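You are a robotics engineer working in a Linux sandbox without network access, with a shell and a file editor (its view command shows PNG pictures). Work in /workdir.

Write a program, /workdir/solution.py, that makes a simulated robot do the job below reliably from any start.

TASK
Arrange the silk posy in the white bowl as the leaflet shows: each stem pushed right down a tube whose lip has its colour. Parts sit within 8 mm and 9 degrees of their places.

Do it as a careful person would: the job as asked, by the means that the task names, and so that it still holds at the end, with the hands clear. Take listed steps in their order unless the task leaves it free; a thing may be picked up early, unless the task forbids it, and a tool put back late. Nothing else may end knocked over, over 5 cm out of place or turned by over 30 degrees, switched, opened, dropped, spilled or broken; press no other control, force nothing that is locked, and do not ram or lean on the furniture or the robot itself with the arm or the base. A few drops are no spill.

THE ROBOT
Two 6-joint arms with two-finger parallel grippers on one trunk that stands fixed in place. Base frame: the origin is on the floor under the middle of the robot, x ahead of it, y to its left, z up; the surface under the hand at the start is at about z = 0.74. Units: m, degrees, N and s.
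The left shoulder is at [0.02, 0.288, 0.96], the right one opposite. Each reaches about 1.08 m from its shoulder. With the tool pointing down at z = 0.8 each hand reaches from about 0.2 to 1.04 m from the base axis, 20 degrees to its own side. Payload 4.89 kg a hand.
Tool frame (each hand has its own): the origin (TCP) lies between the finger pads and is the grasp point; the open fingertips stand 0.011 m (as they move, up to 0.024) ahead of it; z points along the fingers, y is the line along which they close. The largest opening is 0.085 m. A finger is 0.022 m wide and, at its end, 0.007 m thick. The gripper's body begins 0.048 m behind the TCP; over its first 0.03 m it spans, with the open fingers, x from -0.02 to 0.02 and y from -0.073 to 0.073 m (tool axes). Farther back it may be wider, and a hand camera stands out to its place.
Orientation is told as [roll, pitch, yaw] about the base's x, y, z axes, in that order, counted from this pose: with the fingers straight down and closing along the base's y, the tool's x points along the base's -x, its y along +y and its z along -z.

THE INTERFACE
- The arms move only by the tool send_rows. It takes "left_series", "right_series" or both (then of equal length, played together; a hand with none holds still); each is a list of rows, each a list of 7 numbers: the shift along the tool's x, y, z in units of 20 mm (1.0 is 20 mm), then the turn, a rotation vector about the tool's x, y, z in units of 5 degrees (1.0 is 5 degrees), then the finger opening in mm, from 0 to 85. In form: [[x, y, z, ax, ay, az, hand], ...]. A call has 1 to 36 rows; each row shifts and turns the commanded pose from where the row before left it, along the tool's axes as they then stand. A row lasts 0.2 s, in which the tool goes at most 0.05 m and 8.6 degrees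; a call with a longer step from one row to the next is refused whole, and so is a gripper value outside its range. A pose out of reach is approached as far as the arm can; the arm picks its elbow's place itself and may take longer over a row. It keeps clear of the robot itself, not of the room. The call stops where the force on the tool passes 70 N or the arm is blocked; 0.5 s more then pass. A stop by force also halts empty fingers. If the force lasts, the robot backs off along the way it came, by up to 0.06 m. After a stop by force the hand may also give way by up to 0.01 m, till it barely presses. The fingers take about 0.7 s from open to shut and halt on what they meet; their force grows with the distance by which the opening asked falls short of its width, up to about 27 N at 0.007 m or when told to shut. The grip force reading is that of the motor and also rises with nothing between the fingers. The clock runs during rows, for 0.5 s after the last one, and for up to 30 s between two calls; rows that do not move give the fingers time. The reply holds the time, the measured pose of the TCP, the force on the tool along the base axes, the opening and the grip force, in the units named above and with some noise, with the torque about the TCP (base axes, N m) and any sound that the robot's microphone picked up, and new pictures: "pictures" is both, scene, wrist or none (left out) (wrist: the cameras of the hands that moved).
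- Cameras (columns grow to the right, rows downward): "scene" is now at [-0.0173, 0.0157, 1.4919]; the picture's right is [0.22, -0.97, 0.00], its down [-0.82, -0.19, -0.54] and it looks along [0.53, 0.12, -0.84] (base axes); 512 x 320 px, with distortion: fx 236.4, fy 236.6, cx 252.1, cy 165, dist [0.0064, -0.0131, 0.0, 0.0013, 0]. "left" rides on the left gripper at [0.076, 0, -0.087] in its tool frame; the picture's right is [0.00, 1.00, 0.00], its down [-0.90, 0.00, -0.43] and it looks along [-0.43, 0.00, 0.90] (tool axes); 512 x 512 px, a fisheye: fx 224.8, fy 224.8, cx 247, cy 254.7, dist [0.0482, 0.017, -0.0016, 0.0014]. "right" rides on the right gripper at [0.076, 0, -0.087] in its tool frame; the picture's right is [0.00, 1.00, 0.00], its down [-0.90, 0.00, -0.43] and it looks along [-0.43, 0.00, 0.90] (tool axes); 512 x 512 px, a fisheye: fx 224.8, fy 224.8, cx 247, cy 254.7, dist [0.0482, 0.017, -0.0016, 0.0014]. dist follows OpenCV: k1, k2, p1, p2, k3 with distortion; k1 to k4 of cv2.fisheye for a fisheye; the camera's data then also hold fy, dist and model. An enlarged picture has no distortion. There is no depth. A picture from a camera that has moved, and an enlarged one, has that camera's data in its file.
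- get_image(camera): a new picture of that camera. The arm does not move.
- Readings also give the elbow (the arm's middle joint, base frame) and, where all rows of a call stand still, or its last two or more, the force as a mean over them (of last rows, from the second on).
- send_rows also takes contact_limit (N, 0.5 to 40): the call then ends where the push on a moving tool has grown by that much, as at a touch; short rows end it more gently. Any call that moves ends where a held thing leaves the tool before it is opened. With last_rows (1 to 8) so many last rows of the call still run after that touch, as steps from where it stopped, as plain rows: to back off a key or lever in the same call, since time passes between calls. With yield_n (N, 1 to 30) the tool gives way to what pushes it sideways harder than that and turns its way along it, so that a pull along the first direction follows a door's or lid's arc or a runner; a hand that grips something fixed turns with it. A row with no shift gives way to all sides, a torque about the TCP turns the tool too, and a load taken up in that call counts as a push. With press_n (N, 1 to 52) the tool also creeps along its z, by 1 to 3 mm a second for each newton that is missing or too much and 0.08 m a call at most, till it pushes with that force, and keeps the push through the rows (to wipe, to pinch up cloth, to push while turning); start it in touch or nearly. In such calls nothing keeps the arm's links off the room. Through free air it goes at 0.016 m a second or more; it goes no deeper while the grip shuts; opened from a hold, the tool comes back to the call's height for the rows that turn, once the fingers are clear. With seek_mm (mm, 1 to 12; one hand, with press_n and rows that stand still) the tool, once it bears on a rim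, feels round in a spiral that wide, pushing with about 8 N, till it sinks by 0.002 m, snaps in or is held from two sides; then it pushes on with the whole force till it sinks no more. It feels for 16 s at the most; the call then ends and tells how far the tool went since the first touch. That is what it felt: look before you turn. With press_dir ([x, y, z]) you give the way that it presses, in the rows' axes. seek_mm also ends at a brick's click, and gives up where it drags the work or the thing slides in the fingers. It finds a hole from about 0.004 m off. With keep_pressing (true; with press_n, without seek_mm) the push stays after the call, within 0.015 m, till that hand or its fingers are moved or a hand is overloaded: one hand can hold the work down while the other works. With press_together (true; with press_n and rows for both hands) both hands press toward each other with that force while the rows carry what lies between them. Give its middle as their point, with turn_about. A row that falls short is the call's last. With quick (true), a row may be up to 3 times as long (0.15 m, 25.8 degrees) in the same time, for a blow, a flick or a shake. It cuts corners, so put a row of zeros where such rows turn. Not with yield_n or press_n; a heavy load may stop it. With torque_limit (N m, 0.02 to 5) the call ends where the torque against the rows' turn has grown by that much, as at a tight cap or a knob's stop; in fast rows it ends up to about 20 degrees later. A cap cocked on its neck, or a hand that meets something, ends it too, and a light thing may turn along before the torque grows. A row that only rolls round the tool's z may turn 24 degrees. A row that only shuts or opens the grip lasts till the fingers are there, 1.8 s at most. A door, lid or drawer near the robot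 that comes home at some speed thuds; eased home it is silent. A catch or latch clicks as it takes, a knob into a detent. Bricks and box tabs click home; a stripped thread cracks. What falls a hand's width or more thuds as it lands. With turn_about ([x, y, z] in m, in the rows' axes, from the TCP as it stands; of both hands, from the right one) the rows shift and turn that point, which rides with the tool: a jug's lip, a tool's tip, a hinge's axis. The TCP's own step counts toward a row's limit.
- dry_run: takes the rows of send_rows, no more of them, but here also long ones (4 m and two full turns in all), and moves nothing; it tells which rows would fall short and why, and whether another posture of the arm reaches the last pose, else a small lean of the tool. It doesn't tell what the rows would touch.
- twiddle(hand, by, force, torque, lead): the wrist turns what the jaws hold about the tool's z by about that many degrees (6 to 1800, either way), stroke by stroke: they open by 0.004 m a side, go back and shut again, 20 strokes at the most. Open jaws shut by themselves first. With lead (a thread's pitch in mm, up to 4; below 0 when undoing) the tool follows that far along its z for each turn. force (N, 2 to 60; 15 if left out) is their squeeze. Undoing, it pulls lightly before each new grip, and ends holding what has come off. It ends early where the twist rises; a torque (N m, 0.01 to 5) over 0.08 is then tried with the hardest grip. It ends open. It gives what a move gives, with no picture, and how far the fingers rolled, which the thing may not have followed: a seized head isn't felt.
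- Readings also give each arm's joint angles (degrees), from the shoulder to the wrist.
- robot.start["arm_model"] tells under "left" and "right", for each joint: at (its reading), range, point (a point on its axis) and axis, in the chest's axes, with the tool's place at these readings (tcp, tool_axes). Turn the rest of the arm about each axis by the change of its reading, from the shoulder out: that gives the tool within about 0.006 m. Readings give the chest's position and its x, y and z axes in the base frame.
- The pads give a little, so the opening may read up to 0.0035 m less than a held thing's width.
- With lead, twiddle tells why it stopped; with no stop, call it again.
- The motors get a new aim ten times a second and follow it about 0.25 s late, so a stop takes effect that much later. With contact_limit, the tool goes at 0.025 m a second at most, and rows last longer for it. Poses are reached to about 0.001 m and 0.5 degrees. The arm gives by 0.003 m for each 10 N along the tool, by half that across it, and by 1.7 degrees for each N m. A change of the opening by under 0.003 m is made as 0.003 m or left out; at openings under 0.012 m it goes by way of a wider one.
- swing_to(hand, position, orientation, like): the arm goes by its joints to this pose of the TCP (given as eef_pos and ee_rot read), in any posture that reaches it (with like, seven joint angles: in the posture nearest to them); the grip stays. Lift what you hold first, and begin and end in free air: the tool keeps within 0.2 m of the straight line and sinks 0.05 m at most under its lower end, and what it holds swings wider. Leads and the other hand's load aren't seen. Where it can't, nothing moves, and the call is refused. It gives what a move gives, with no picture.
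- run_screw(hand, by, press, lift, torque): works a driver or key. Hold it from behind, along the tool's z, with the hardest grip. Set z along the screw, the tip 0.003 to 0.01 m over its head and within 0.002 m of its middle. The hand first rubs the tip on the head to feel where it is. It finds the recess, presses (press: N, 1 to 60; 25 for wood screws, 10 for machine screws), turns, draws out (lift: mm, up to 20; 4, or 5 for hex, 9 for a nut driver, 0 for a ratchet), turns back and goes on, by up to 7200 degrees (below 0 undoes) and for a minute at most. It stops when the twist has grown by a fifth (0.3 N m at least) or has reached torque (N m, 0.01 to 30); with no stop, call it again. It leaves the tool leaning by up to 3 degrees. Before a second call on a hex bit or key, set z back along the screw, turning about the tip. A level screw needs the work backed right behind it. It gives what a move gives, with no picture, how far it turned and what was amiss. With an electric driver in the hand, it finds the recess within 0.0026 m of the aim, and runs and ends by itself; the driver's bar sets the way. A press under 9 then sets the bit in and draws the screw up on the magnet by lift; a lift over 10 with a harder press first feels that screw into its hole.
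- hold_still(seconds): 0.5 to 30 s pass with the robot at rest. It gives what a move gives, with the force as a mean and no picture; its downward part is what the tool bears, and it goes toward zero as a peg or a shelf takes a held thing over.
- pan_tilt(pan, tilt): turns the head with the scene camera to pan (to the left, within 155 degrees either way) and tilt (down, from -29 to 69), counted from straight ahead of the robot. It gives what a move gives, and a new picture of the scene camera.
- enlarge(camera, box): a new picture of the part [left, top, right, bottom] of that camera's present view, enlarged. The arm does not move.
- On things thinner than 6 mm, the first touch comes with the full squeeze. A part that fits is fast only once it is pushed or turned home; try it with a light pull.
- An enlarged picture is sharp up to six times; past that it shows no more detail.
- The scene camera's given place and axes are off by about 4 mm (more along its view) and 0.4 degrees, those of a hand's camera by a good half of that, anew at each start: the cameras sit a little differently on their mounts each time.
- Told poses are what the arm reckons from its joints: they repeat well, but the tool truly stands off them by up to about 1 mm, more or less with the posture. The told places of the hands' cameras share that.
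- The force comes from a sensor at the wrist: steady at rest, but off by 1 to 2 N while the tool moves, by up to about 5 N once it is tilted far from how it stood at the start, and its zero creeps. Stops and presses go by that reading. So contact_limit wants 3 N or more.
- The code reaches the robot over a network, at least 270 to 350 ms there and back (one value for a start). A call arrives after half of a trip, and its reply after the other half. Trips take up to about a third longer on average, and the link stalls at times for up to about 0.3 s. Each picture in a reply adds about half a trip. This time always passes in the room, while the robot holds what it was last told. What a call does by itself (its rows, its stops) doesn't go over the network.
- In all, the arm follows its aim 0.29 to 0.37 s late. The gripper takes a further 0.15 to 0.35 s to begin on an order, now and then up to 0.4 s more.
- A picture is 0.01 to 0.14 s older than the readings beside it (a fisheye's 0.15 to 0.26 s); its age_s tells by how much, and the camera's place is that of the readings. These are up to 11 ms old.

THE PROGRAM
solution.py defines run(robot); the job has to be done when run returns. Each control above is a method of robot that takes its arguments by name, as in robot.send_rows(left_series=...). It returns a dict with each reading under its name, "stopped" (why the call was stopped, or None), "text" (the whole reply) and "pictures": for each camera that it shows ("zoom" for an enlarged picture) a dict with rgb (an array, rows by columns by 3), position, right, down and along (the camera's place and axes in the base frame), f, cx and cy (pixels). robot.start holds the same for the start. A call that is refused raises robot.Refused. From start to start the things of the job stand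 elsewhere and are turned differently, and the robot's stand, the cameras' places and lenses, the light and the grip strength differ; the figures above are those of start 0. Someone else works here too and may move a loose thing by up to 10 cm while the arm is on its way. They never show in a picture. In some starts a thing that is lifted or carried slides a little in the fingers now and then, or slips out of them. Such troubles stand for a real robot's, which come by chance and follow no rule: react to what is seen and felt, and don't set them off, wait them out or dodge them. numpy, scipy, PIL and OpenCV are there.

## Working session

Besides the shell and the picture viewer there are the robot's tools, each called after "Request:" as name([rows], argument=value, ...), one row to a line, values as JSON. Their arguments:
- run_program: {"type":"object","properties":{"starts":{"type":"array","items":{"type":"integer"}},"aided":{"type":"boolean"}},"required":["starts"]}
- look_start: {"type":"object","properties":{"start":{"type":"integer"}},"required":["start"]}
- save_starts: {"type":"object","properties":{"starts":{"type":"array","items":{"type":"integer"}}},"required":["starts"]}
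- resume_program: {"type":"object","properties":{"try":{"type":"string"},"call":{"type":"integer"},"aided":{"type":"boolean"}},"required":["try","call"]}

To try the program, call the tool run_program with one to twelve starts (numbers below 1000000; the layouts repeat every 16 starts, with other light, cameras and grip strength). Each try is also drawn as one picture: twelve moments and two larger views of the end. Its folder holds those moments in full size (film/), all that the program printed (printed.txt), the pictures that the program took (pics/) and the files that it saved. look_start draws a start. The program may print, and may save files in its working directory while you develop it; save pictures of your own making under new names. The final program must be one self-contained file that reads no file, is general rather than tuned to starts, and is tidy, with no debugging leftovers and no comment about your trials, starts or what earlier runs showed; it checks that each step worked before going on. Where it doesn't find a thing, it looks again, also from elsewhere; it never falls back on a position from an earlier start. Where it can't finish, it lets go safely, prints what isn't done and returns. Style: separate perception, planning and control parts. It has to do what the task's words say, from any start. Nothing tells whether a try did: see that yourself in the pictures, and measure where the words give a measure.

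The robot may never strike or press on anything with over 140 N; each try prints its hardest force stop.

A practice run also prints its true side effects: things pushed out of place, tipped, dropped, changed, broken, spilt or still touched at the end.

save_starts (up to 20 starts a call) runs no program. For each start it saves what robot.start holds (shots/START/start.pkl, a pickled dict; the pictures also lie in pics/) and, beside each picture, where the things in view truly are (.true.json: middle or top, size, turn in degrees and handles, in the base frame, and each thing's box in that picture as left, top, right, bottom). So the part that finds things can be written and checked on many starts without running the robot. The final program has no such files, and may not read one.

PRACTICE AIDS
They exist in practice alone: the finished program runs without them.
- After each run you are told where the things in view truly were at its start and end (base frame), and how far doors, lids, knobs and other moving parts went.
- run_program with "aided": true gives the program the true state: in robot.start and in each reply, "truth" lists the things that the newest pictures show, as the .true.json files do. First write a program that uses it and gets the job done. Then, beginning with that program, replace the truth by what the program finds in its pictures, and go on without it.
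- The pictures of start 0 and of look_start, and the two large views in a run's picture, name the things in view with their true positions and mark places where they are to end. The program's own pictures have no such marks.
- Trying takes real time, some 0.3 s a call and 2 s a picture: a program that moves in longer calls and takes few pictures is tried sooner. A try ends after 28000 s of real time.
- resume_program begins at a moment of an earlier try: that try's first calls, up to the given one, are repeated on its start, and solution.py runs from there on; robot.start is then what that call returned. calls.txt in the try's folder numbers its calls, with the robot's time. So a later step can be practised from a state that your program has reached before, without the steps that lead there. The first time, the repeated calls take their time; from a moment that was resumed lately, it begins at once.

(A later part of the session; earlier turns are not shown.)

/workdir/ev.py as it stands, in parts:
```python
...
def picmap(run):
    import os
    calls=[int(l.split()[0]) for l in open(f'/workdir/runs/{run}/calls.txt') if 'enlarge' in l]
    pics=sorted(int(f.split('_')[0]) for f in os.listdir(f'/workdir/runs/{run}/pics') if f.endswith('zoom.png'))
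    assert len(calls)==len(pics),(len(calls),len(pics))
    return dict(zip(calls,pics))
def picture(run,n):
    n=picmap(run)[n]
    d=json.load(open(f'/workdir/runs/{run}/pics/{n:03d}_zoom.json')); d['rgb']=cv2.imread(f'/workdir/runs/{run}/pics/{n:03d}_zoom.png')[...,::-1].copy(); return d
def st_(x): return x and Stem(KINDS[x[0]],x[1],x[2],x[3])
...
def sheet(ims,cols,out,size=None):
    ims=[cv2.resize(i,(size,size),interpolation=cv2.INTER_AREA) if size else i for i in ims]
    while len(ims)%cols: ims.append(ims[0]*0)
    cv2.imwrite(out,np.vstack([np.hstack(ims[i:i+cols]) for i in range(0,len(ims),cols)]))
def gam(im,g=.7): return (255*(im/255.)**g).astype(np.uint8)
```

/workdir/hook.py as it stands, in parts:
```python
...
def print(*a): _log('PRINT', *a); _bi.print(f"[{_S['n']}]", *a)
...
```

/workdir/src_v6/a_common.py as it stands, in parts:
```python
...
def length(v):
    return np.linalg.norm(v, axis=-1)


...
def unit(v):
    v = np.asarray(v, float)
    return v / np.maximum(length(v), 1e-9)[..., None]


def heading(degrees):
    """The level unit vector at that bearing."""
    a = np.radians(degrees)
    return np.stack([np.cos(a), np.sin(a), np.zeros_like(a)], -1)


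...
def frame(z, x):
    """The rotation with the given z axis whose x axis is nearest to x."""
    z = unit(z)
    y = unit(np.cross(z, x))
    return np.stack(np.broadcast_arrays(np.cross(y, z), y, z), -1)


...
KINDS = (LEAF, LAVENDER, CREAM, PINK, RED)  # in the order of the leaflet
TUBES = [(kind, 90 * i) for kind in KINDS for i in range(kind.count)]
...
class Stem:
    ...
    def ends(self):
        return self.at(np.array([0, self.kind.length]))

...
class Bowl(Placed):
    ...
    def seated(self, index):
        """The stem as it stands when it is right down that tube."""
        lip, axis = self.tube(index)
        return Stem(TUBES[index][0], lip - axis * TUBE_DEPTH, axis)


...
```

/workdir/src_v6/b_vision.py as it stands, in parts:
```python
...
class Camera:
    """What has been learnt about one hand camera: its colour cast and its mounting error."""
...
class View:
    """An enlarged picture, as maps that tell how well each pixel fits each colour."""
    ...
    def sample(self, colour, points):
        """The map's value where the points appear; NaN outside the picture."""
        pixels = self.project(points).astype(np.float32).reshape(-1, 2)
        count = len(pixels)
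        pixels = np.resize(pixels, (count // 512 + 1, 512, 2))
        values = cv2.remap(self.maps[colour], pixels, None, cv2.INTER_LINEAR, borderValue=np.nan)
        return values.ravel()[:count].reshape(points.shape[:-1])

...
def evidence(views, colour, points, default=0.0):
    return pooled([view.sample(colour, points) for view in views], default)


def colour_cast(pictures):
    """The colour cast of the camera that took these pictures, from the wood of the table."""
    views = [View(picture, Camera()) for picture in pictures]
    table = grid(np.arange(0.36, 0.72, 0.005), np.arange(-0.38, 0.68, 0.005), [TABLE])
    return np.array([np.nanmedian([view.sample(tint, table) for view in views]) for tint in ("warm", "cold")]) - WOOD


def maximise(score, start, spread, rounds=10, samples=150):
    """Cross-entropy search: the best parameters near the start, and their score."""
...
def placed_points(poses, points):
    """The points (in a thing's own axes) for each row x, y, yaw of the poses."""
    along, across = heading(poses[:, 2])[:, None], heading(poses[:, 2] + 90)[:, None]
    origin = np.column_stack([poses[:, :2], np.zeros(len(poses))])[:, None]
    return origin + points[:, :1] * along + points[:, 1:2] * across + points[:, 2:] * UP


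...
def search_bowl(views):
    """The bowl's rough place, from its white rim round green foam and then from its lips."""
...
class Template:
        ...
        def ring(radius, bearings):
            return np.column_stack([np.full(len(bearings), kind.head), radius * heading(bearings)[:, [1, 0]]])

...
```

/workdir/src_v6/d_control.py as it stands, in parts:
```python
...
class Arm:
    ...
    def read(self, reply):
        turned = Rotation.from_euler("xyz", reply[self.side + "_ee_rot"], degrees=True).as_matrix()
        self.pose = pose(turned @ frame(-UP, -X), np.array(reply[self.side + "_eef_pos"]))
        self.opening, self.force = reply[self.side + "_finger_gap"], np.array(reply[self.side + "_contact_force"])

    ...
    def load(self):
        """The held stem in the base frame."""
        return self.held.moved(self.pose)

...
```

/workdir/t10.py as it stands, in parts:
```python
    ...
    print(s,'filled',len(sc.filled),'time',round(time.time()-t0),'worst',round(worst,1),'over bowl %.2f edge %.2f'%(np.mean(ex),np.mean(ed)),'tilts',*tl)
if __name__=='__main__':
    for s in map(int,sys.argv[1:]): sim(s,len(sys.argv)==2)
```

Request:
run_program(starts=[28,30,42,43,32,35,36,37], aided=true)

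```text
start 28: the program ran to its end; ended at 1819 s after 783 calls; force stops 0; side effects: none; picture: runs/032_start28/film.png
truly, at the start (base frame, m): posy bowl middle [0.551, 0.076, 0.779], turned -90.0 degrees; leaf sprig middle [0.414, 0.365, 0.754], turned 9.0 degrees; leaf sprig middle [0.38, 0.076, 0.75], turned -135.0 degrees; leaf sprig middle [0.64, 0.384, 0.75], turned -92.0 degrees; leaf sprig middle [0.349, -0.127, 0.75], turned 162.0 degrees; lavender stem middle [0.391, 0.394, 0.808], turned -90.0 degrees; lavender stem middle [0.392, -0.195, 0.808], turned 0.0 degrees; lavender stem middle [0.463, 0.544, 0.808], turned 90.0 degrees; lavender stem middle [0.462, -0.047, 0.808], turned 180.0 degrees; cream rose middle [0.572, 0.597, 0.752], turned -180.0 degrees; cream rose middle [0.584, -0.308, 0.752], turned -116.0 degrees; cream rose middle [0.449, 0.26, 0.751], turned -23.0 degrees; cream rose middle [0.595, -0.172, 0.751], turned -169.0 degrees; pink rose middle [0.397, 0.646, 0.752], turned -142.0 degrees; pink rose middle [0.324, -0.28, 0.752], turned -164.0 degrees; pink rose middle [0.377, 0.31, 0.751], turned 40.0 degrees
truly, at the end (base frame, m): posy bowl middle [0.551, 0.075, 0.779], turned -91.0 degrees; leaf sprig middle [0.472, 0.077, 0.838], turned 25.0 degrees; leaf sprig middle [0.633, 0.077, 0.836], turned 64.0 degrees; leaf sprig middle [0.549, 0.158, 0.835], turned 148.0 degrees; leaf sprig middle [0.551, -0.008, 0.835], turned -60.0 degrees; lavender stem middle [0.487, 0.14, 0.834], turned -90.0 degrees; lavender stem middle [0.485, 0.012, 0.834], turned -52.0 degrees; lavender stem middle [0.615, 0.139, 0.834], turned 180.0 degrees; lavender stem middle [0.615, 0.011, 0.834], turned -166.0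 degrees; cream rose middle [0.592, 0.033, 0.844], turned -18.0 degrees; cream rose middle [0.509, 0.118, 0.844], turned -41.0 degrees; cream rose middle [0.508, 0.033, 0.844], turned -84.0 degrees; cream rose middle [0.593, 0.118, 0.844], turned 100.0 degrees; pink rose middle [0.55, 0.036, 0.856], turned -44.0 degrees; pink rose middle [0.511, 0.075, 0.856], turned 7.0 degrees; pink rose middle [0.59, 0.075, 0.856], turned 110.0 degrees
done True
filled 17 t 1818.5 real 1667 cpu 86 MB 413

start 30: the program ran to its end; ended at 2124 s after 924 calls; force stops 0; side effects: none; picture: runs/032_start30/film.png
truly, at the start (base frame, m): posy bowl middle [0.56, 0.099, 0.779], turned 90.0 degrees; leaf sprig middle [0.333, 0.522, 0.75], turned -165.0 degrees; leaf sprig middle [0.619, -0.171, 0.75], turned 131.0 degrees; leaf sprig middle [0.606, 0.29, 0.75], turned -122.0 degrees; leaf sprig middle [0.509, -0.033, 0.75], turned 120.0 degrees; lavender stem middle [0.391, 0.344, 0.808], turned -90.0 degrees; lavender stem middle [0.413, -0.239, 0.808], turned 0.0 degrees; lavender stem middle [0.463, 0.494, 0.808], turned 90.0 degrees; lavender stem middle [0.484, -0.091, 0.808], turned 180.0 degrees; cream rose middle [0.531, 0.256, 0.752], turned 68.0 degrees; cream rose middle [0.583, -0.065, 0.751], turned -114.0 degrees; cream rose middle [0.398, 0.238, 0.752], turned 35.0 degrees; cream rose middle [0.393, 0.06, 0.751], turned 90.0 degrees; pink rose middle [0.408, 0.56, 0.751], turned -73.0 degrees; pink rose middle [0.44, -0.341, 0.752], turned 67.0 degrees; pink rose middle [0.329, 0.227, 0.752], turned -9.0 degrees
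truly, at the end (base frame, m): posy bowl middle [0.561, 0.101, 0.779], turned 92.0 degrees; leaf sprig middle [0.478, 0.101, 0.836], turned 124.0 degrees; leaf sprig middle [0.567, 0.019, 0.836], turned -21.0 degrees; leaf sprig middle [0.555, 0.183, 0.836], turned 168.0 degrees; leaf sprig middle [0.644, 0.102, 0.835], turned -56.0 degrees; lavender stem middle [0.5, 0.034, 0.834], turned -112.0 degrees; lavender stem middle [0.622, 0.168, 0.834], turned -79.0 degrees; lavender stem middle [0.494, 0.162, 0.834], turned 93.0 degrees; lavender stem middle [0.628, 0.04, 0.834], turned -126.0 degrees; cream rose middle [0.517, 0.141, 0.844], turned 111.0 degrees; cream rose middle [0.601, 0.145, 0.844], turned -115.0 degrees; cream rose middle [0.605, 0.06, 0.844], turned 2.0 degrees; cream rose middle [0.521, 0.058, 0.844], turned 73.0 degrees; pink rose middle [0.601, 0.103, 0.856], turned -38.0 degrees; pink rose middle [0.559, 0.141, 0.856], turned -34.0 degrees; pink rose middle [0.521, 0.1, 0.856], turned -102.0 degrees
done True
filled 17 t 2124.2 real 1964 cpu 86 MB 413

start 42: the program ran to its end; ended at 1927 s after 799 calls; force stops 0; side effects: none; picture: runs/032_start42/film.png
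truly, at the start (base frame, m): posy bowl middle [0.571, 0.142, 0.779], turned -86.0 degrees; leaf sprig middle [0.669, 0.336, 0.75], turned 9.0 degrees; leaf sprig middle [0.54, -0.025, 0.75], turned -102.0 degrees; leaf sprig middle [0.705, 0.505, 0.75], turned 12.0 degrees; leaf sprig middle [0.427, -0.358, 0.75], turned -162.0 degrees; lavender stem middle [0.441, 0.344, 0.808], turned -90.0 degrees; lavender stem middle [0.442, -0.245, 0.808], turned 0.0 degrees; lavender stem middle [0.513, 0.494, 0.808], turned 90.0 degrees; lavender stem middle [0.512, -0.097, 0.808], turned 180.0 degrees; cream rose middle [0.426, 0.15, 0.751], turned 7.0 degrees; cream rose middle [0.353, -0.023, 0.751], turned 174.0 degrees; cream rose middle [0.378, 0.31, 0.752], turned 26.0 degrees; cream rose middle [0.662, -0.051, 0.752], turned 1.0 degrees; pink rose middle [0.444, 0.591, 0.752], turned 126.0 degrees; pink rose middle [0.454, -0.041, 0.769], turned 98.0 degrees; pink rose middle [0.404, 0.427, 0.752], turned -177.0 degrees
truly, at the end (base frame, m): posy bowl middle [0.571, 0.143, 0.779], turned -86.0 degrees; leaf sprig middle [0.563, 0.224, 0.836], turned 161.0 degrees; leaf sprig middle [0.489, 0.135, 0.836], turned -109.0 degrees; leaf sprig middle [0.653, 0.15, 0.835], turned 62.0 degrees; leaf sprig middle [0.579, 0.061, 0.836], turned -18.0 degrees; lavender stem middle [0.503, 0.202, 0.834], turned 162.0 degrees; lavender stem middle [0.51, 0.075, 0.834], turned -10.0 degrees; lavender stem middle [0.639, 0.083, 0.834], turned 94.0 degrees; lavender stem middle [0.631, 0.21, 0.834], turned 25.0 degrees; cream rose middle [0.526, 0.182, 0.844], turned -45.0 degrees; cream rose middle [0.532, 0.098, 0.844], turned 20.0 degrees; cream rose middle [0.615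, 0.103, 0.844], turned 0.0 degrees; cream rose middle [0.61, 0.188, 0.844], turned -123.0 degrees; pink rose middle [0.573, 0.103, 0.856], turned -4.0 degrees; pink rose middle [0.61, 0.145, 0.856], turned -126.0 degrees; pink rose middle [0.532, 0.14, 0.856], turned 101.0 degrees
done True
filled 17 t 1926.5 real 1793 cpu 134 MB 413

start 43: the program ran to its end; ended at 2242 s after 961 calls; force stops 0; side effects: none; picture: runs/032_start43/film.png
truly, at the start (base frame, m): posy bowl middle [0.503, 0.174, 0.779], turned -90.0 degrees; leaf sprig middle [0.619, 0.611, 0.75], turned -15.0 degrees; leaf sprig middle [0.601, 0.059, 0.75], turned -43.0 degrees; leaf sprig middle [0.604, 0.328, 0.75], turned -26.0 degrees; leaf sprig middle [0.391, -0.285, 0.75], turned -98.0 degrees; lavender stem middle [0.391, 0.394, 0.808], turned -90.0 degrees; lavender stem middle [0.392, -0.195, 0.808], turned 0.0 degrees; lavender stem middle [0.463, 0.544, 0.808], turned 90.0 degrees; lavender stem middle [0.462, -0.047, 0.808], turned 180.0 degrees; cream rose middle [0.606, 0.374, 0.751], turned 162.0 degrees; cream rose middle [0.378, 0.1, 0.751], turned 14.0 degrees; cream rose middle [0.339, 0.423, 0.752], turned -14.0 degrees; cream rose middle [0.33, -0.069, 0.752], turned 7.0 degrees; pink rose middle [0.466, 0.309, 0.752], turned 73.0 degrees; pink rose middle [0.488, 0.044, 0.751], turned 88.0 degrees; pink rose middle [0.479, 0.672, 0.751], turned 155.0 degrees
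truly, at the end (base frame, m): posy bowl middle [0.503, 0.174, 0.779], turned -90.0 degrees; leaf sprig middle [0.5, 0.256, 0.836], turned 158.0 degrees; leaf sprig middle [0.586, 0.175, 0.835], turned 32.0 degrees; leaf sprig middle [0.421, 0.171, 0.836], turned -109.0 degrees; leaf sprig middle [0.506, 0.092, 0.836], turned -23.0 degrees; lavender stem middle [0.439, 0.238, 0.834], turned 158.0 degrees; lavender stem middle [0.568, 0.11, 0.834], turned 14.0 degrees; lavender stem middle [0.567, 0.239, 0.834], turned -180.0 degrees; lavender stem middle [0.439, 0.109, 0.834], turned 141.0 degrees; cream rose middle [0.545, 0.132, 0.844], turned -62.0 degrees; cream rose middle [0.461, 0.216, 0.844], turned -107.0 degrees; cream rose middle [0.46, 0.132, 0.844], turned -52.0 degrees; cream rose middle [0.545, 0.216, 0.844], turned -120.0 degrees; pink rose middle [0.463, 0.173, 0.856], turned 139.0 degrees; pink rose middle [0.503, 0.214, 0.856], turned -176.0 degrees; pink rose middle [0.503, 0.134, 0.856], turned -59.0 degrees
[94] Looking again: the leaf sprig has slipped out of the left hand.
[265] Looking again: the left hand cannot bring the leaf sprig to a tube.
done True
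filled 17 t 2241.9 real 2069 cpu 164 MB 414

start 32: the program ran to its end; ended at 1811 s after 815 calls; force stops 0; side effects: none; picture: runs/032_start32/film.png
truly, at the start (base frame, m): posy bowl middle [0.503, 0.174, 0.779], turned -90.0 degrees; leaf sprig middle [0.344, 0.222, 0.75], turned 133.0 degrees; leaf sprig middle [0.577, -0.219, 0.775], turned -174.0 degrees; leaf sprig middle [0.35, 0.568, 0.75], turned 140.0 degrees; leaf sprig middle [0.557, -0.27, 0.75], turned 66.0 degrees; lavender stem middle [0.391, 0.394, 0.808], turned -90.0 degrees; lavender stem middle [0.419, -0.201, 0.808], turned -12.0 degrees; lavender stem middle [0.463, 0.544, 0.808], turned 90.0 degrees; lavender stem middle [0.519, -0.071, 0.808], turned 168.0 degrees; cream rose middle [0.592, 0.315, 0.752], turned 35.0 degrees; cream rose middle [0.553, 0.035, 0.752], turned 71.0 degrees; cream rose middle [0.317, 0.518, 0.748], turned 43.0 degrees; cream rose middle [0.6, -0.154, 0.769], turned 144.0 degrees; pink rose middle [0.53, 0.662, 0.751], turned -92.0 degrees; pink rose middle [0.373, 0.067, 0.752], turned -159.0 degrees; pink rose middle [0.615, 0.42, 0.751], turned 55.0 degrees
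truly, at the end (base frame, m): posy bowl middle [0.503, 0.174, 0.779], turned -90.0 degrees; leaf sprig middle [0.5, 0.256, 0.836], turned 160.0 degrees; leaf sprig middle [0.586, 0.172, 0.835], turned -59.0 degrees; leaf sprig middle [0.42, 0.171, 0.835], turned -121.0 degrees; leaf sprig middle [0.506, 0.092, 0.836], turned -23.0 degrees; lavender stem middle [0.439, 0.109, 0.834], turned -113.0 degrees; lavender stem middle [0.568, 0.11, 0.834], turned 52.0 degrees; lavender stem middle [0.438, 0.238, 0.834], turned -89.0 degrees; lavender stem middle [0.567, 0.239, 0.834], turned -38.0 degrees; cream rose middle [0.545, 0.132, 0.844], turned -26.0 degrees; cream rose middle [0.46, 0.216, 0.844], turned 60.0 degrees; cream rose middle [0.461, 0.131, 0.844], turned -126.0 degrees; cream rose middle [0.545, 0.216, 0.844], turned -47.0 degrees; pink rose middle [0.502, 0.134, 0.856], turned -7.0 degrees; pink rose middle [0.463, 0.174, 0.856], turned 164.0 degrees; pink rose middle [0.543, 0.175, 0.856], turned -41.0 degrees
[56] Looking again: the left hand has not got the leaf sprig.
done True
filled 17 t 1810.7 real 1688 cpu 109 MB 474

start 35: the program ran to its end; ended at 1982 s after 856 calls; force stops 0; side effects: none; picture: runs/032_start35/film.png
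truly, at the start (base frame, m): posy bowl middle [0.579, 0.108, 0.779], turned 114.0 degrees; leaf sprig middle [0.651, 0.299, 0.75], turned -89.0 degrees; leaf sprig middle [0.409, 0.248, 0.75], turned -151.0 degrees; leaf sprig middle [0.612, 0.397, 0.75], turned -173.0 degrees; leaf sprig middle [0.317, -0.2, 0.747], turned 49.0 degrees; lavender stem middle [0.391, 0.344, 0.808], turned -90.0 degrees; lavender stem middle [0.392, -0.245, 0.808], turned 0.0 degrees; lavender stem middle [0.463, 0.494, 0.808], turned 90.0 degrees; lavender stem middle [0.462, -0.097, 0.808], turned 180.0 degrees; cream rose middle [0.469, 0.264, 0.752], turned -7.0 degrees; cream rose middle [0.656, -0.124, 0.752], turned -137.0 degrees; cream rose middle [0.396, 0.602, 0.751], turned 144.0 degrees; cream rose middle [0.43, -0.342, 0.752], turned 75.0 degrees; pink rose middle [0.439, 0.237, 0.759], turned 112.0 degrees; pink rose middle [0.397, 0.098, 0.752], turned -28.0 degrees; pink rose middle [0.632, 0.554, 0.751], turned -139.0 degrees
truly, at the end (base frame, m): posy bowl middle [0.58, 0.108, 0.779], turned 114.0 degrees; leaf sprig middle [0.615, 0.035, 0.836], turned 18.0 degrees; leaf sprig middle [0.506, 0.072, 0.836], turned -89.0 degrees; leaf sprig middle [0.653, 0.144, 0.836], turned 95.0 degrees; leaf sprig middle [0.544, 0.184, 0.835], turned 124.0 degrees; lavender stem middle [0.611, 0.193, 0.834], turned 94.0 degrees; lavender stem middle [0.548, 0.023, 0.834], turned -10.0 degrees; lavender stem middle [0.494, 0.14, 0.834], turned 76.0 degrees; lavender stem middle [0.664, 0.076, 0.834], turned 132.0 degrees; cream rose middle [0.524, 0.129, 0.844], turned -167.0 degrees; cream rose middle [0.601, 0.164, 0.844], turned -122.0 degrees; cream rose middle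 [0.558, 0.052, 0.844], turned -119.0 degrees; cream rose middle [0.635, 0.087, 0.844], turned 158.0 degrees; pink rose middle [0.544, 0.091, 0.856], turned 164.0 degrees; pink rose middle [0.563, 0.144, 0.856], turned 82.0 degrees; pink rose middle [0.595, 0.072, 0.856], turned -119.0 degrees
[176] Looking again: the left hand has not got the leaf sprig.
[775] Looking again: the red rose has slipped out of the left hand.
done True
filled 17 t 1981.7 real 1817 cpu 97 MB 432

start 36: the program ran to its end; ended at 1841 s after 811 calls; force stops 0; side effects: none; picture: runs/032_start36/film.png
truly, at the start (base frame, m): posy bowl middle [0.596, 0.117, 0.779], turned -132.0 degrees; leaf sprig middle [0.376, 0.441, 0.75], turned -11.0 degrees; leaf sprig middle [0.517, -0.327, 0.75], turned 73.0 degrees; leaf sprig middle [0.382, 0.332, 0.75], turned -13.0 degrees; leaf sprig middle [0.381, 0.071, 0.75], turned 77.0 degrees; lavender stem middle [0.441, 0.344, 0.808], turned -90.0 degrees; lavender stem middle [0.442, -0.245, 0.808], turned 0.0 degrees; lavender stem middle [0.513, 0.494, 0.808], turned 90.0 degrees; lavender stem middle [0.512, -0.097, 0.808], turned 180.0 degrees; cream rose middle [0.398, 0.173, 0.751], turned 82.0 degrees; cream rose middle [0.423, -0.012, 0.751], turned 2.0 degrees; cream rose middle [0.629, 0.301, 0.752], turned 88.0 degrees; cream rose middle [0.392, -0.285, 0.752], turned -178.0 degrees; pink rose middle [0.624, 0.542, 0.751], turned 33.0 degrees; pink rose middle [0.372, -0.103, 0.752], turned 1.0 degrees; pink rose middle [0.532, 0.592, 0.752], turned -128.0 degrees
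truly, at the end (base frame, m): posy bowl middle [0.595, 0.117, 0.779], turned -132.0 degrees; leaf sprig middle [0.532, 0.17, 0.835], turned -163.0 degrees; leaf sprig middle [0.658, 0.064, 0.836], turned 24.0 degrees; leaf sprig middle [0.542, 0.054, 0.836], turned -62.0 degrees; leaf sprig middle [0.651, 0.176, 0.836], turned -35.0 degrees; lavender stem middle [0.686, 0.122, 0.834], turned -118.0 degrees; lavender stem middle [0.601, 0.026, 0.834], turned 9.0 degrees; lavender stem middle [0.505, 0.112, 0.834], turned -42.0 degrees; lavender stem middle [0.59, 0.208, 0.834], turned -19.0 degrees; cream rose middle [0.592, 0.177, 0.844], turned 92.0 degrees; cream rose middle [0.655, 0.12, 0.844], turned -177.0 degrees; cream rose middle [0.599, 0.057, 0.844], turned -122.0 degrees; cream rose middle [0.536, 0.113, 0.844], turned 8.0 degrees; pink rose middle [0.622, 0.146, 0.856], turned -6.0 degrees; pink rose middle [0.569, 0.087, 0.856], turned 105.0 degrees; pink rose middle [0.625, 0.091, 0.856], turned 23.0 degrees
done True
filled 17 t 1841.0 real 1730 cpu 77 MB 413

start 37: the program ran to its end; ended at 1849 s after 827 calls; force stops 0; side effects: none; picture: runs/032_start37/film.png
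truly, at the start (base frame, m): posy bowl middle [0.553, 0.174, 0.779], turned -90.0 degrees; leaf sprig middle [0.417, 0.241, 0.75], turned -21.0 degrees; leaf sprig middle [0.387, -0.023, 0.748], turned 81.0 degrees; leaf sprig middle [0.509, 0.323, 0.75], turned 71.0 degrees; leaf sprig middle [0.65, 0.028, 0.75], turned -9.0 degrees; lavender stem middle [0.441, 0.394, 0.808], turned -90.0 degrees; lavender stem middle [0.442, -0.195, 0.808], turned 0.0 degrees; lavender stem middle [0.513, 0.544, 0.808], turned 90.0 degrees; lavender stem middle [0.512, -0.047, 0.808], turned 180.0 degrees; cream rose middle [0.627, 0.337, 0.751], turned 9.0 degrees; cream rose middle [0.703, 0.009, 0.751], turned 2.0 degrees; cream rose middle [0.665, 0.458, 0.751], turned -35.0 degrees; cream rose middle [0.384, -0.182, 0.752], turned -16.0 degrees; pink rose middle [0.42, 0.339, 0.752], turned -144.0 degrees; pink rose middle [0.454, 0.042, 0.751], turned -92.0 degrees; pink rose middle [0.53, 0.667, 0.751], turned 141.0 degrees
truly, at the end (base frame, m): posy bowl middle [0.553, 0.173, 0.779], turned -91.0 degrees; leaf sprig middle [0.552, 0.255, 0.836], turned 167.0 degrees; leaf sprig middle [0.636, 0.173, 0.835], turned 25.0 degrees; leaf sprig middle [0.471, 0.172, 0.836], turned -97.0 degrees; leaf sprig middle [0.554, 0.091, 0.835], turned -32.0 degrees; lavender stem middle [0.618, 0.236, 0.834], turned 91.0 degrees; lavender stem middle [0.488, 0.11, 0.834], turned 0.0 degrees; lavender stem middle [0.489, 0.238, 0.834], turned -90.0 degrees; lavender stem middle [0.616, 0.108, 0.834], turned 109.0 degrees; cream rose middle [0.51, 0.132, 0.844], turned -64.0 degrees; cream rose middle [0.595, 0.215, 0.844], turned 180.0 degrees; cream rose middle [0.595, 0.131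, 0.844], turned -170.0 degrees; cream rose middle [0.511, 0.216, 0.844], turned -15.0 degrees; pink rose middle [0.552, 0.134, 0.856], turned -91.0 degrees; pink rose middle [0.513, 0.173, 0.856], turned -40.0 degrees; pink rose middle [0.592, 0.173, 0.856], turned 44.0 degrees
done True
filled 17 t 1848.9 real 1742 cpu 95 MB 413
```

```bash
cd /workdir; export OMP_NUM_THREADS=1; for s in 28 30 42 43 32 35 36 37; do f=runs/032_start$s/dev.txt; echo "$s: fails $(grep -c 'inserted False' $f) unknown $(grep -c UNKNOWN $f) none $(grep -c 'NONE' $f) putdown $(grep -c 'PUT DOWN' $f) push $(grep -c PUSH $f) notseated $(grep -c 'NOT SEATED' $f) offgoal $(grep -c 'off goal' $f) text $(grep -c TEXT $f) stop $(grep -c 'stop:' $f) gotFalse $(grep -c 'got False' $f)"; done; ls runs/032_start28/ runs/032_start28/film; python3 -c "
import cv2; print(cv2.imread('runs/032_start28/film.png').shape)"
```

```text
28: fails 1 unknown 0 none 0 putdown 2 push 1 notseated 0 offgoal 0 text 0 stop 0 gotFalse 0
30: fails 7 unknown 0 none 0 putdown 3 push 0 notseated 0 offgoal 3 text 0 stop 0 gotFalse 0
42: fails 1 unknown 0 none 0 putdown 3 push 0 notseated 0 offgoal 1 text 0 stop 0 gotFalse 0
43: fails 6 unknown 0 none 0 putdown 4 push 0 notseated 0 offgoal 5 text 0 stop 1 gotFalse 0
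32: fails 1 unknown 0 none 0 putdown 1 push 0 notseated 0 offgoal 1 text 0 stop 0 gotFalse 1
35: fails 2 unknown 0 none 0 putdown 1 push 0 notseated 0 offgoal 0 text 0 stop 1 gotFalse 1
36: fails 4 unknown 0 none 0 putdown 1 push 0 notseated 0 offgoal 0 text 0 stop 0 gotFalse 0
37: fails 3 unknown 1 none 1 putdown 2 push 0 notseated 0 offgoal 3 text 0 stop 0 gotFalse 0
runs/032_start28/:
calls.txt
dev.txt
events.pkl
film
film.png
pics
printed.txt
solution.py

runs/032_start28/film:
00_0s.png
01_45s.png
02_110s.png
03_180s.png
04_293s.png
05_452s.png
06_626s.png
07_861s.png
08_1061s.png
09_1305s.png
10_1524s.png
11_1819s.png
(1000, 1280, 3)
```

View /workdir/runs/032_start28/film.png

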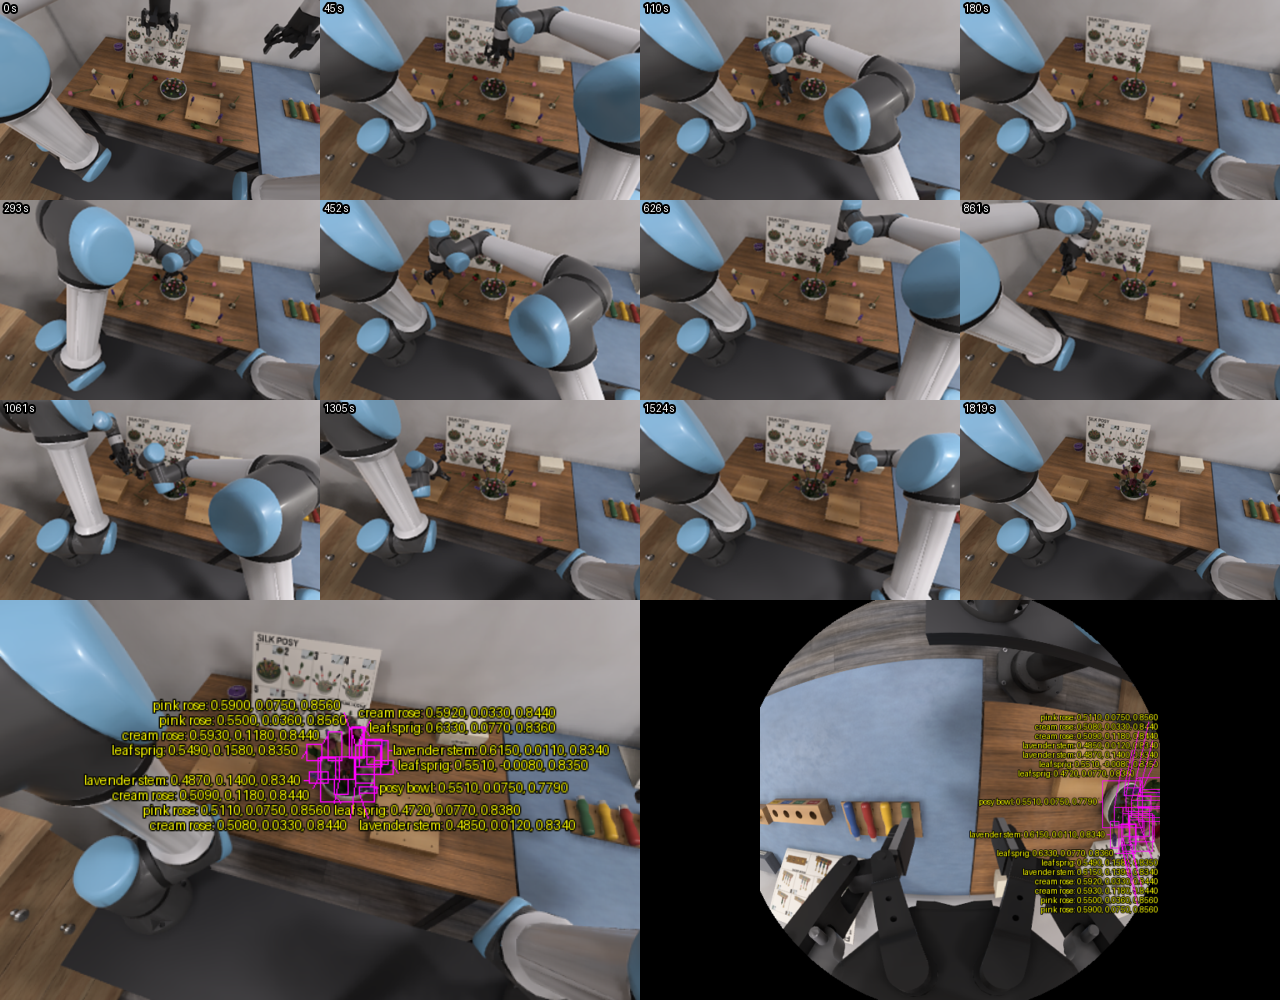

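```bash
cd /workdir && grep -n -A8 "PUSH" runs/032_start28/dev.txt | cut -c1-190; echo; for s in 30 42 43 32 37; do echo == $s; grep -B1 -A1 "off goal" runs/032_start$s/dev.txt | cut -c1-150 | grep -v '^--'; done
```

```text
75:[ 191  459.0] PUSH right leaf sprig [0.379 0.358 0.758] [ 0.98 -0.19  0.  ] cost 8.6 tilt 30
76-[ 194  474.1]   feel right False left 1.4  [2.5, 0.6, 0.3] 0.0046
77-[ 195  478.6]   feel right False left 1.0  [1.7, 1.7, -0.3] 0.0046
78-[ 204  495.9]   stem leaf sprig [0.431 0.348 0.758] score 0.81 dtip [-8.7, 10.2, -1.0] dhead [-6.5, 0.8, 0.6] z [3.3, 18.4] truth-me [1.7, 1.5, 1.0] along -1.8
79-[ 204  495.9]   stem lavender stem [0.39  0.393 0.843] score 0.53 dtip [-0.1, -0.1, 0.0] dhead [-0.1, -0.1, 0.0] z [8.0, 103.0] truth-me [0.9, 1.1, 0.5] along 0.5
80-[ 207  510.4]   weigh -0.0
81-[ 207  510.4] GRIP right leaf sprig [0.425 0.349 0.758] pl 52.4 sl 64.0 side -0.0 at [-3.9, 0.0, 20.1] score 0.72 gap 0.01 cost 8.0 tilt 25
82-[ 208  514.0]   feel right False left 0.5  [1.4, 1.4, -0.1] 0.0101
83-[ 209  516.0]   got True 0.0046

== 30
[ 266  635.2]   weigh 0.7
[ 269  646.2]   off goal right False [-4.5, -0.8, -1.8] [0.4  0.27 1.  ]
[ 273  648.9]   held score 0.73 dtip [0.6, 1.0, 0.3] dhead [1.8, -0.1, -1.1] truth-me [-5.4, 0.6, -0.6] along -0.9
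[ 342  812.8]   hold right pl 92.2 sl 36.9 side -0.2 at [0.6, 0.1, 11.5] score 0.78 gap 0.016 
[ 343  818.8]   off goal left False [3.5, 0.6, -2.1] [0.42 0.62 1.08]
[ 344  820.2] INSERT right (4, 180)
[ 582 1351.3]   hold right pl 108.9 sl 28.3 side 0.3 at [0.4, -0.1, 11.8] score 0.69 gap 0.0391 
[ 583 1357.3]   off goal left False [2.4, 0.4, -3.5] [0.42 0.62 1.08]
[ 584 1358.7] INSERT right (10, 195)
== 42
[ 343  849.9]   inserted True 7 aside 0 gap 0.0291
[ 344  857.9]   off goal right False [1.0, -0.6, -4.0] [ 0.42 -0.5   1.08]
[ 351  869.5]   stem lavender stem [0.439 0.345 0.843] score 0.74 dtip [1.8, -0.6, 0.0] dhead [1.8, -0.6, 0.0] z [8.0, 103.0] truth-me [0.3, -0.3, 0.5
== 43
[  62  135.4]   hold left pl 52.8 sl 64.7 side -0.2 at [-3.4, 0.1, 19.3] score 0.69 gap 0.0045 
[  63  142.5]   off goal right False [0.3, -0.8, -4.6] [ 0.42 -0.5   1.08]
[  64  143.8] INSERT left (1, 180)
[ 121  261.3] STOCK [ 0.5034  0.1743 -0.1508] blocks 2 leaf 0.75 leaf 0.64 leaf 0.62 lave 0.59 lave 0.55 lave 0.53 lave 0.48 crea 0.77 crea 0.69 crea 
[ 123  282.6]   off goal left False [-3.6, 1.3, -2.3] [ 0.38 -0.28  0.91]
[ 129  293.7]   stem leaf sprig [ 0.364 -0.282  0.767] score 0.83 dtip [0.9, -1.7, 0.0] dhead [-1.5, -3.6, -11.4] z [2.3, 15.3] truth-me [-1.1, -1.9, 
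[ 185  424.0]   feel right False left 1.1 tip off 1.3 [0.4, 0.3, 0.6] 0.0045
[ 189  439.3]   off goal left False [-4.5, 0.4, -1.9] [ 0.41 -0.3   0.91]
[ 195  450.4]   stem leaf sprig [ 0.384 -0.304  0.762] score 0.81 dtip [1.2, -0.8, -4.3] dhead [0.9, -0.9, -6.9] z [2.3, 15.0] truth-me [-0.9, -2.0, -
[ 494 1184.2]   inserted True 8 aside 0 gap 0.0303
[ 495 1193.1]   off goal right False [-3.7, 0.8, 2.7] [ 0.42 -0.5   1.08]
[ 502 1204.7]   stem cream rose [0.606 0.433 0.761] score 0.84 dtip [2.0, 0.3, 0.0] dhead [2.5, -0.3, -4.0] z [2.3, 17.0] truth-me [-0.8, 0.0, 0.4] al
[ 509 1220.4]   weigh -0.4
[ 512 1230.9]   off goal right False [-4.4, 0.0, 0.9] [0.47 0.32 1.04]
[ 516 1233.5]   held score 0.68 dtip [0.5, -0.5, 0.5] dhead [0.0, 0.7, 2.0] truth-me [0.6, 0.4, -0.2] along -0.5
== 32
[ 247  551.1]   hold left pl 47.6 sl 64.6 side 0.9 at [-3.2, 0.3, 18.8] score 0.70 gap 0.0044 
[ 248  557.9]   off goal right False [-3.0, 0.5, 2.6] [ 0.42 -0.5   1.08]
[ 249  559.2] INSERT left (2, 175)
== 37
[  27   42.8]   off goal right False [1.7, 0.0, -3.7] [0.58 0.17 0.98]
[  44   80.9]   bowl None [0, 4, 16, 16, 0, 0, 0, 4, 16, 17, 0, 0]
[ 354  808.2]   hold left pl 92.2 sl 36.9 side 0.1 at [1.1, 0.8, 11.2] score 0.79 gap 0.0155 
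[ 355  814.8]   off goal right False [-4.1, 0.2, 1.2] [ 0.42 -0.5   1.08]
[ 356  816.1] INSERT left (5, 180)
[ 689 1545.1]   weigh 0.3
[ 692 1560.6]   off goal right False [3.5, 0.5, -2.1] [0.5  0.31 1.03]
[ 696 1563.3]   held NONE
```

```bash
cd /workdir && cat > t35.py <<'E'
import sys,re,glob
for f in sorted(glob.glob(f'runs/{sys.argv[1]}_start*/dev.txt')):
    L=open(f).read().split('\n'); kind=''; hold=''; seq=[]; prev=False
    for l in L:
        if 'GRIP' in l: kind=l.split('GRIP')[1].split()[1]
        if ' hold ' in l: hold=re.sub(r' score \S+','',l.split('hold')[1]).replace(', ',','); seq=[]
        m=re.search(r'feel \w+ (True|False) left (\S+)',l)
        if m: seq.append(m[1][0]+m[2])
        if 'inserted' in l:
            bad='False' in l
            if bad or prev: print(f[14:16],l[:5],kind,hold,'|',' '.join(seq),'|',l.split('inserted')[1])
            prev=bad
E
python3 t35.py 032
```

```text
28 [ 324 lavender  right pl 91.3 sl 38.0 side -0.4 at [1.8,-0.8,10.6] gap 0.0161  |  |  False 6 aside 0 gap 0.0157
28 [ 341 lavender  right pl 92.3 sl 37.8 side -0.4 at [1.8,-0.7,10.6] gap 0.0157  | F1.3 F1.1 T7.2 |  True 7 aside 0 gap 0.0297
30 [ 190 leaf  right pl 52.2 sl 64.2 side -1.6 at [-3.6,-2.2,19.6] gap 0.0046  | F0.4 T22.6 T20.9 |  False 2 aside 0 gap 0.0046
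30 [ 207 leaf  right pl 51.1 sl 65.3 side -1.5 at [-3.3,-2.4,19.3] gap 0.0046  | F0.6 T24.7 T24.6 |  False 2 aside 0.002 gap 0.0046
30 [ 230 leaf  right pl 52.3 sl 64.0 side -1.9 at [-3.6,-2.3,19.5] gap 0.0046  | F0.4 T22.5 F1.0 T7.4 |  True 3 aside -0.002 gap 0.0186
30 [ 467 cream  left pl 111.5 sl 25.9 side -0.1 at [3.1,-0.7,10.5] gap 0.0395  | F0.4 F1.2 T5.3 |  False 8 aside 0 gap 0.0391
30 [ 488 cream  left pl 109.9 sl 25.3 side -0.5 at [5.8,-0.8,9.3] gap 0.0391  | F0.7 F1.0 T6.9 |  True 9 aside 0 gap 0.0528
30 [ 575 cream  right pl 109.1 sl 28.2 side 0.3 at [0.7,0.5,11.6] gap 0.0395  | F0.8 |  False 10 aside 0 gap 0.0391
30 [ 597 cream  right pl 108.9 sl 28.3 side 0.3 at [0.4,-0.1,11.8] gap 0.0391  | F0.8 F0.7 T8.2 |  True 11 aside 0 gap 0.0532
30 [ 632 cream  right pl 109.7 sl 28.1 side 0.3 at [0.6,1.4,11.7] gap 0.0395  |  |  False 11 aside 0 gap 0.0388
30 [ 651 cream  right pl 108.7 sl 28.2 side 4.5 at [0.5,0.6,11.8] gap 0.0384  | F0.6 T22.6 |  False 11 aside 0 gap 0.0384
30 [ 668 cream  right pl 108.2 sl 27.6 side 4.5 at [0.2,-0.8,11.8] gap 0.0384  | F0.3 F0.2 T8.6 |  True 12 aside 0.002 gap 0.0528
30 [ 891 red  right pl 145.2 sl 10.6 side 0.0 at [3.1,0.8,11.4] gap 0.0448  | F0.6 T21.5 |  False 16 aside 0 gap 0.0448
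30 [ 912 red  right pl 145.8 sl 9.8 side -0.1 at [1.4,-0.6,11.8] gap 0.0448  | F0.4 F0.5 T6.7 |  True 17 aside 0.002 gap 0.0589
32 [ 650 pink  right pl 130.1 sl 20.4 side 1.0 at [-0.0,-0.7,12.0] gap 0.0394  | F0.7 |  False 13 aside 0 gap 0.0391
32 [ 671 pink  right pl 130.4 sl 20.2 side 1.0 at [-0.6,0.1,12.2] gap 0.0391  | F0.5 F0.7 T5.3 |  True 14 aside 0 gap 0.0537
35 [ 593 pink  right pl 129.6 sl 19.0 side 0.4 at [2.2,0.9,11.2] gap 0.0391  | F0.5 F0.8 T6.0 |  False 12 aside 0 gap 0.0388
35 [ 614 pink  right pl 130.0 sl 19.6 side 0.3 at [2.0,0.3,11.3] gap 0.0388  | F1.1 F1.1 T5.8 |  True 13 aside 0 gap 0.0528
35 [ 737 pink  right pl 130.6 sl 20.1 side 0.5 at [-0.8,0.0,12.3] gap 0.0395  |  |  False 15 aside 0 gap 0.0388
35 [ 758 pink  right pl 130.0 sl 19.8 side 1.0 at [-0.8,0.4,12.3] gap 0.0388  | F0.6 F1.5 T6.6 |  True 16 aside 0 gap 0.0528
36 [ 195 leaf  left pl 51.5 sl 63.6 side 2.0 at [-3.3,1.2,18.8] gap 0.0043  | F0.3 F1.7 T12.2 F0.8 T12.0 |  False 3 aside 0 gap 0.0043
36 [ 212 leaf  left pl 51.6 sl 64.9 side 0.3 at [-3.1,0.7,18.5] gap 0.0043  | F0.7 T22.8 T22.7 |  False 3 aside 0.002 gap 0.0043
36 [ 229 leaf  left pl 51.2 sl 66.6 side 0.1 at [-3.0,0.7,18.9] gap 0.0043  | F1.1 F0.6 T7.7 |  True 4 aside -0.002 gap 0.0182
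36 [ 342 lavender  right pl 91.3 sl 37.9 side 0.2 at [0.7,-0.8,11.4] gap 0.0158  | F0.9 F0.6 T7.5 |  False 6 aside 0 gap 0.0155
36 [ 359 lavender  right pl 92.1 sl 38.8 side 0.2 at [0.2,0.9,11.8] gap 0.0155  | F1.0 F1.0 T6.5 |  True 7 aside 0 gap 0.029
36 [ 386 lavender  left pl 92.4 sl 37.5 side 0.3 at [0.4,0.7,11.7] gap 0.0155  |  |  False 7 aside 0 gap 0.0152
36 [ 403 lavender  left pl 91.9 sl 37.5 side -0.1 at [-0.3,0.2,12.2] gap 0.0152  | F0.8 F0.7 T9.1 |  True 8 aside 0 gap 0.029
37 [ 365 lavender  left pl 92.2 sl 36.9 side 0.1 at [1.1,0.8,11.2] gap 0.0155  | F0.9 T24.3 |  False 7 aside 0 gap 0.0152
37 [ 382 lavender  left pl 92.1 sl 35.4 side 0.1 at [1.0,0.6,11.3] gap 0.0152  | F1.0 F0.5 T9.5 |  True 8 aside 0 gap 0.0291
37 [ 460 cream  right pl 110.4 sl 28.0 side -0.7 at [0.7,-0.4,11.6] gap 0.0397  |  |  False 9 aside 0 gap 0.0384
37 [ 480 cream  right pl 109.4 sl 27.9 side -6.5 at [1.7,1.2,11.0] gap 0.0384  | F0.4 F0.6 T5.3 |  False 9 aside 0 gap 0.0381
37 [ 501 cream  right pl 109.5 sl 27.4 side -7.2 at [1.9,1.3,10.8] gap 0.0381  | F0.4 F1.1 T5.1 |  True 10 aside 0 gap 0.0527
42 [ 455 cream  right pl 107.7 sl 28.5 side 0.0 at [0.3,1.2,11.9] gap 0.0395  |  |  False 9 aside 0 gap 0.0393
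42 [ 476 cream  right pl 107.5 sl 28.4 side 0.1 at [0.4,-0.6,11.8] gap 0.0393  | F1.1 F1.5 T6.9 |  True 10 aside 0 gap 0.0536
43 [ 151 leaf  left pl 54.2 sl 62.8 side -0.9 at [-2.9,-0.3,17.6] gap 0.0048  |  |  False 1 aside 0 gap 0.0045
43 [ 168 leaf  left pl 51.9 sl 62.7 side -0.8 at [-2.8,-0.5,17.5] gap 0.0045  | F0.5 F0.8 T7.4 |  True 2 aside 0 gap 0.0189
43 [ 377 lavender  left pl 92.0 sl 36.7 side -0.2 at [1.2,-0.2,11.1] gap 0.0156  |  |  False 4 aside 0 gap 0.0153
43 [ 394 lavender  left pl 92.9 sl 37.3 side -0.2 at [0.6,-0.3,11.5] gap 0.0153  | F0.7 F0.2 T7.8 |  True 5 aside 0 gap 0.0291
43 [ 574 cream  left pl 108.4 sl 29.0 side -0.5 at [-1.0,-1.0,12.6] gap 0.0399  |  |  False 9 aside 0 gap 0.0387
43 [ 595 cream  left pl 107.5 sl 28.4 side -0.5 at [-0.5,-0.3,12.3] gap 0.0387  | F0.8 F0.3 T6.9 |  True 10 aside 0 gap 0.0531
43 [ 639 cream  right pl 111.3 sl 26.8 side -0.4 at [2.2,-0.5,10.9] gap 0.0396  |  |  False 10 aside 0 gap 0.0387
43 [ 659 cream  right pl 109.5 sl 26.4 side -0.1 at [2.9,0.1,10.5] gap 0.0387  | F0.4 F1.3 T5.8 |  False 10 aside 0 gap 0.0384
43 [ 680 cream  right pl 109.9 sl 25.8 side -0.6 at [3.0,0.8,10.6] gap 0.0384  | F0.5 F0.8 T5.4 |  True 11 aside 0 gap 0.0531
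43 [ 928 red  right pl 148.2 sl 11.5 side 0.0 at [0.9,-0.4,11.8] gap 0.0456  |  |  False 16 aside 0 gap 0.0444
43 [ 949 red  right pl 147.7 sl 11.6 side -0.4 at [0.8,-0.6,11.8] gap 0.0444  | F0.6 F0.7 T7.4 |  True 17 aside 0 gap 0.0588
```

```bash
cd /workdir && export OMP_NUM_THREADS=1 && cat > verify.py <<'E'
"""Offline check of a finished try: measures the heads of the red and the pink roses in its last pictures."""
from ev import *
import os
def pics(run):
    ns=sorted(int(f.split('_')[0]) for f in os.listdir(f'runs/{run}/pics') if f.endswith('zoom.png')); 
    def get(n):
        d=json.load(open(f'runs/{run}/pics/{n:03d}_zoom.json')); d['rgb']=cv2.imread(f'runs/{run}/pics/{n:03d}_zoom.png')[...,::-1].copy(); return d
    return [get(n) for n in ns[:12]],[get(n) for n in ns[-5:]]
def check(run):
    first,last=pics(run); cams=[Camera(cast=colour_cast(first[:6])),Camera(cast=colour_cast(first[6:]))]
    b=search_bowl([View(p,cams[i//6]) for i,p in enumerate(first)])
    best=None
    for cam in cams:
        V=[View(p,cam) for p in last]; B0=Bowl(0,0,0)
        H={k.colour:np.array([B0.seated(i).head for i,t in enumerate(TUBES) if t[0] is k]) for k in KINDS[1:]}
        ball=np.vstack([np.eye(3),-np.eye(3)])
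        sc=lambda P:sum(evidence(V,c,placed_points(P,(h[:,None]+ball*(.005 if c=='purple' else .014)).reshape(-1,3))).mean(1) for c,h in H.items())
        p,s=maximise(sc,[b.x,b.y,b.yaw],[.01,.01,8],12)
        if best is None or s>best[0]: best=s,Bowl(*p),V
    s,b,V=best; out=[]
    for i in range(12,17):
        st=b.seated(i); k=st.kind; others=[b.seated(j).head for j in range(8,17) if j!=i]; ring=heading(np.arange(0,360,15))
        R=[]
        for v in V:
            pl=frame(st.head-v.place,v.axes[:,0]); r=ring@pl.T; pts=st.head+r*(k.width/2+.004)
            vis=np.ones(len(r),bool)
            for o in others: vis&=length(np.cross(o-v.place,unit(pts-v.place)))>.027
            R.append((v,r[vis]))
        def f(D): return np.nanmean(np.hstack([v.sample(k.colour,st.head+D[:,None]+r*(k.width/2-dd))-v.sample(k.colour,st.head+D[:,None]+r*(k.width/2+dd)) for v,r in R if len(r) for dd in (.002,.004,.006)]),1)
        d,q=maximise(f,[0,0,0],[.005]*3,12); out.append(f'{k.name[:3]} {length(d)*1000:.1f}({d@st.axis*1000:+.1f}) q{q:.2f}')
    print(run,np.round([b.x,b.y],3),*out,sep=' | ')
    return last
if __name__=='__main__':
    ims=[]
    for run in sorted(os.path.basename(f) for a in sys.argv[1:] for f in glob.glob(f'runs/{a}*')):
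        L=check(run)
        for p in (L[0],L[1]): im=gam(p['rgb'][...,::-1]).copy(); cv2.putText(im,run,(5,30),0,1,(0,255,255),2); ims.append(im)
    sheet(ims,4,'/tmp/ends.png',384)
E
python3 verify.py 032
```

```text
032_start28 | [0.551 0.074] | pin 7.0(-4.0) q0.68 | pin 6.3(-3.8) q0.70 | pin 8.2(-4.1) q0.72 | pin 6.2(-2.2) q0.70 | red 11.4(+9.1) q0.94
032_start30 | [0.561 0.098] | pin 6.5(-1.7) q0.72 | pin 7.5(-2.4) q0.72 | pin 6.1(-2.6) q0.71 | pin 6.1(-2.9) q0.72 | red 11.1(+8.7) q0.91
032_start32 | [0.5   0.176] | pin 8.2(-1.9) q0.72 | pin 8.0(-4.3) q0.68 | pin 2.2(-1.2) q0.70 | pin 7.0(-2.3) q0.70 | red 12.7(+11.3) q0.95
032_start35 | [0.58  0.106] | pin 7.3(-2.4) q0.73 | pin 6.8(-1.8) q0.74 | pin 7.7(-4.9) q0.73 | pin 6.1(-3.3) q0.73 | red 12.7(+11.7) q0.77
032_start36 | [0.594 0.114] | pin 4.2(-1.2) q0.72 | pin 7.2(-1.1) q0.74 | pin 6.5(-1.6) q0.74 | pin 5.3(-2.8) q0.72 | red 12.6(+9.9) q0.93
032_start37 | [0.553 0.175] | pin 6.1(+0.2) q0.74 | pin 7.8(-1.6) q0.75 | pin 6.1(-0.8) q0.74 | pin 5.8(+0.6) q0.74 | red 11.7(+11.3) q0.97
032_start42 | [0.572 0.144] | pin 8.1(-0.8) q0.74 | pin 6.9(-3.0) q0.70 | pin 5.0(-0.8) q0.72 | pin 8.0(+1.4) q0.74 | red 9.6(+8.6) q0.86
032_start43 | [0.504 0.174] | pin 7.0(-3.4) q0.70 | pin 4.6(-1.8) q0.71 | pin 4.9(-2.8) q0.73 | pin 5.1(-2.6) q0.71 | red 12.5(+10.2) q0.94
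```

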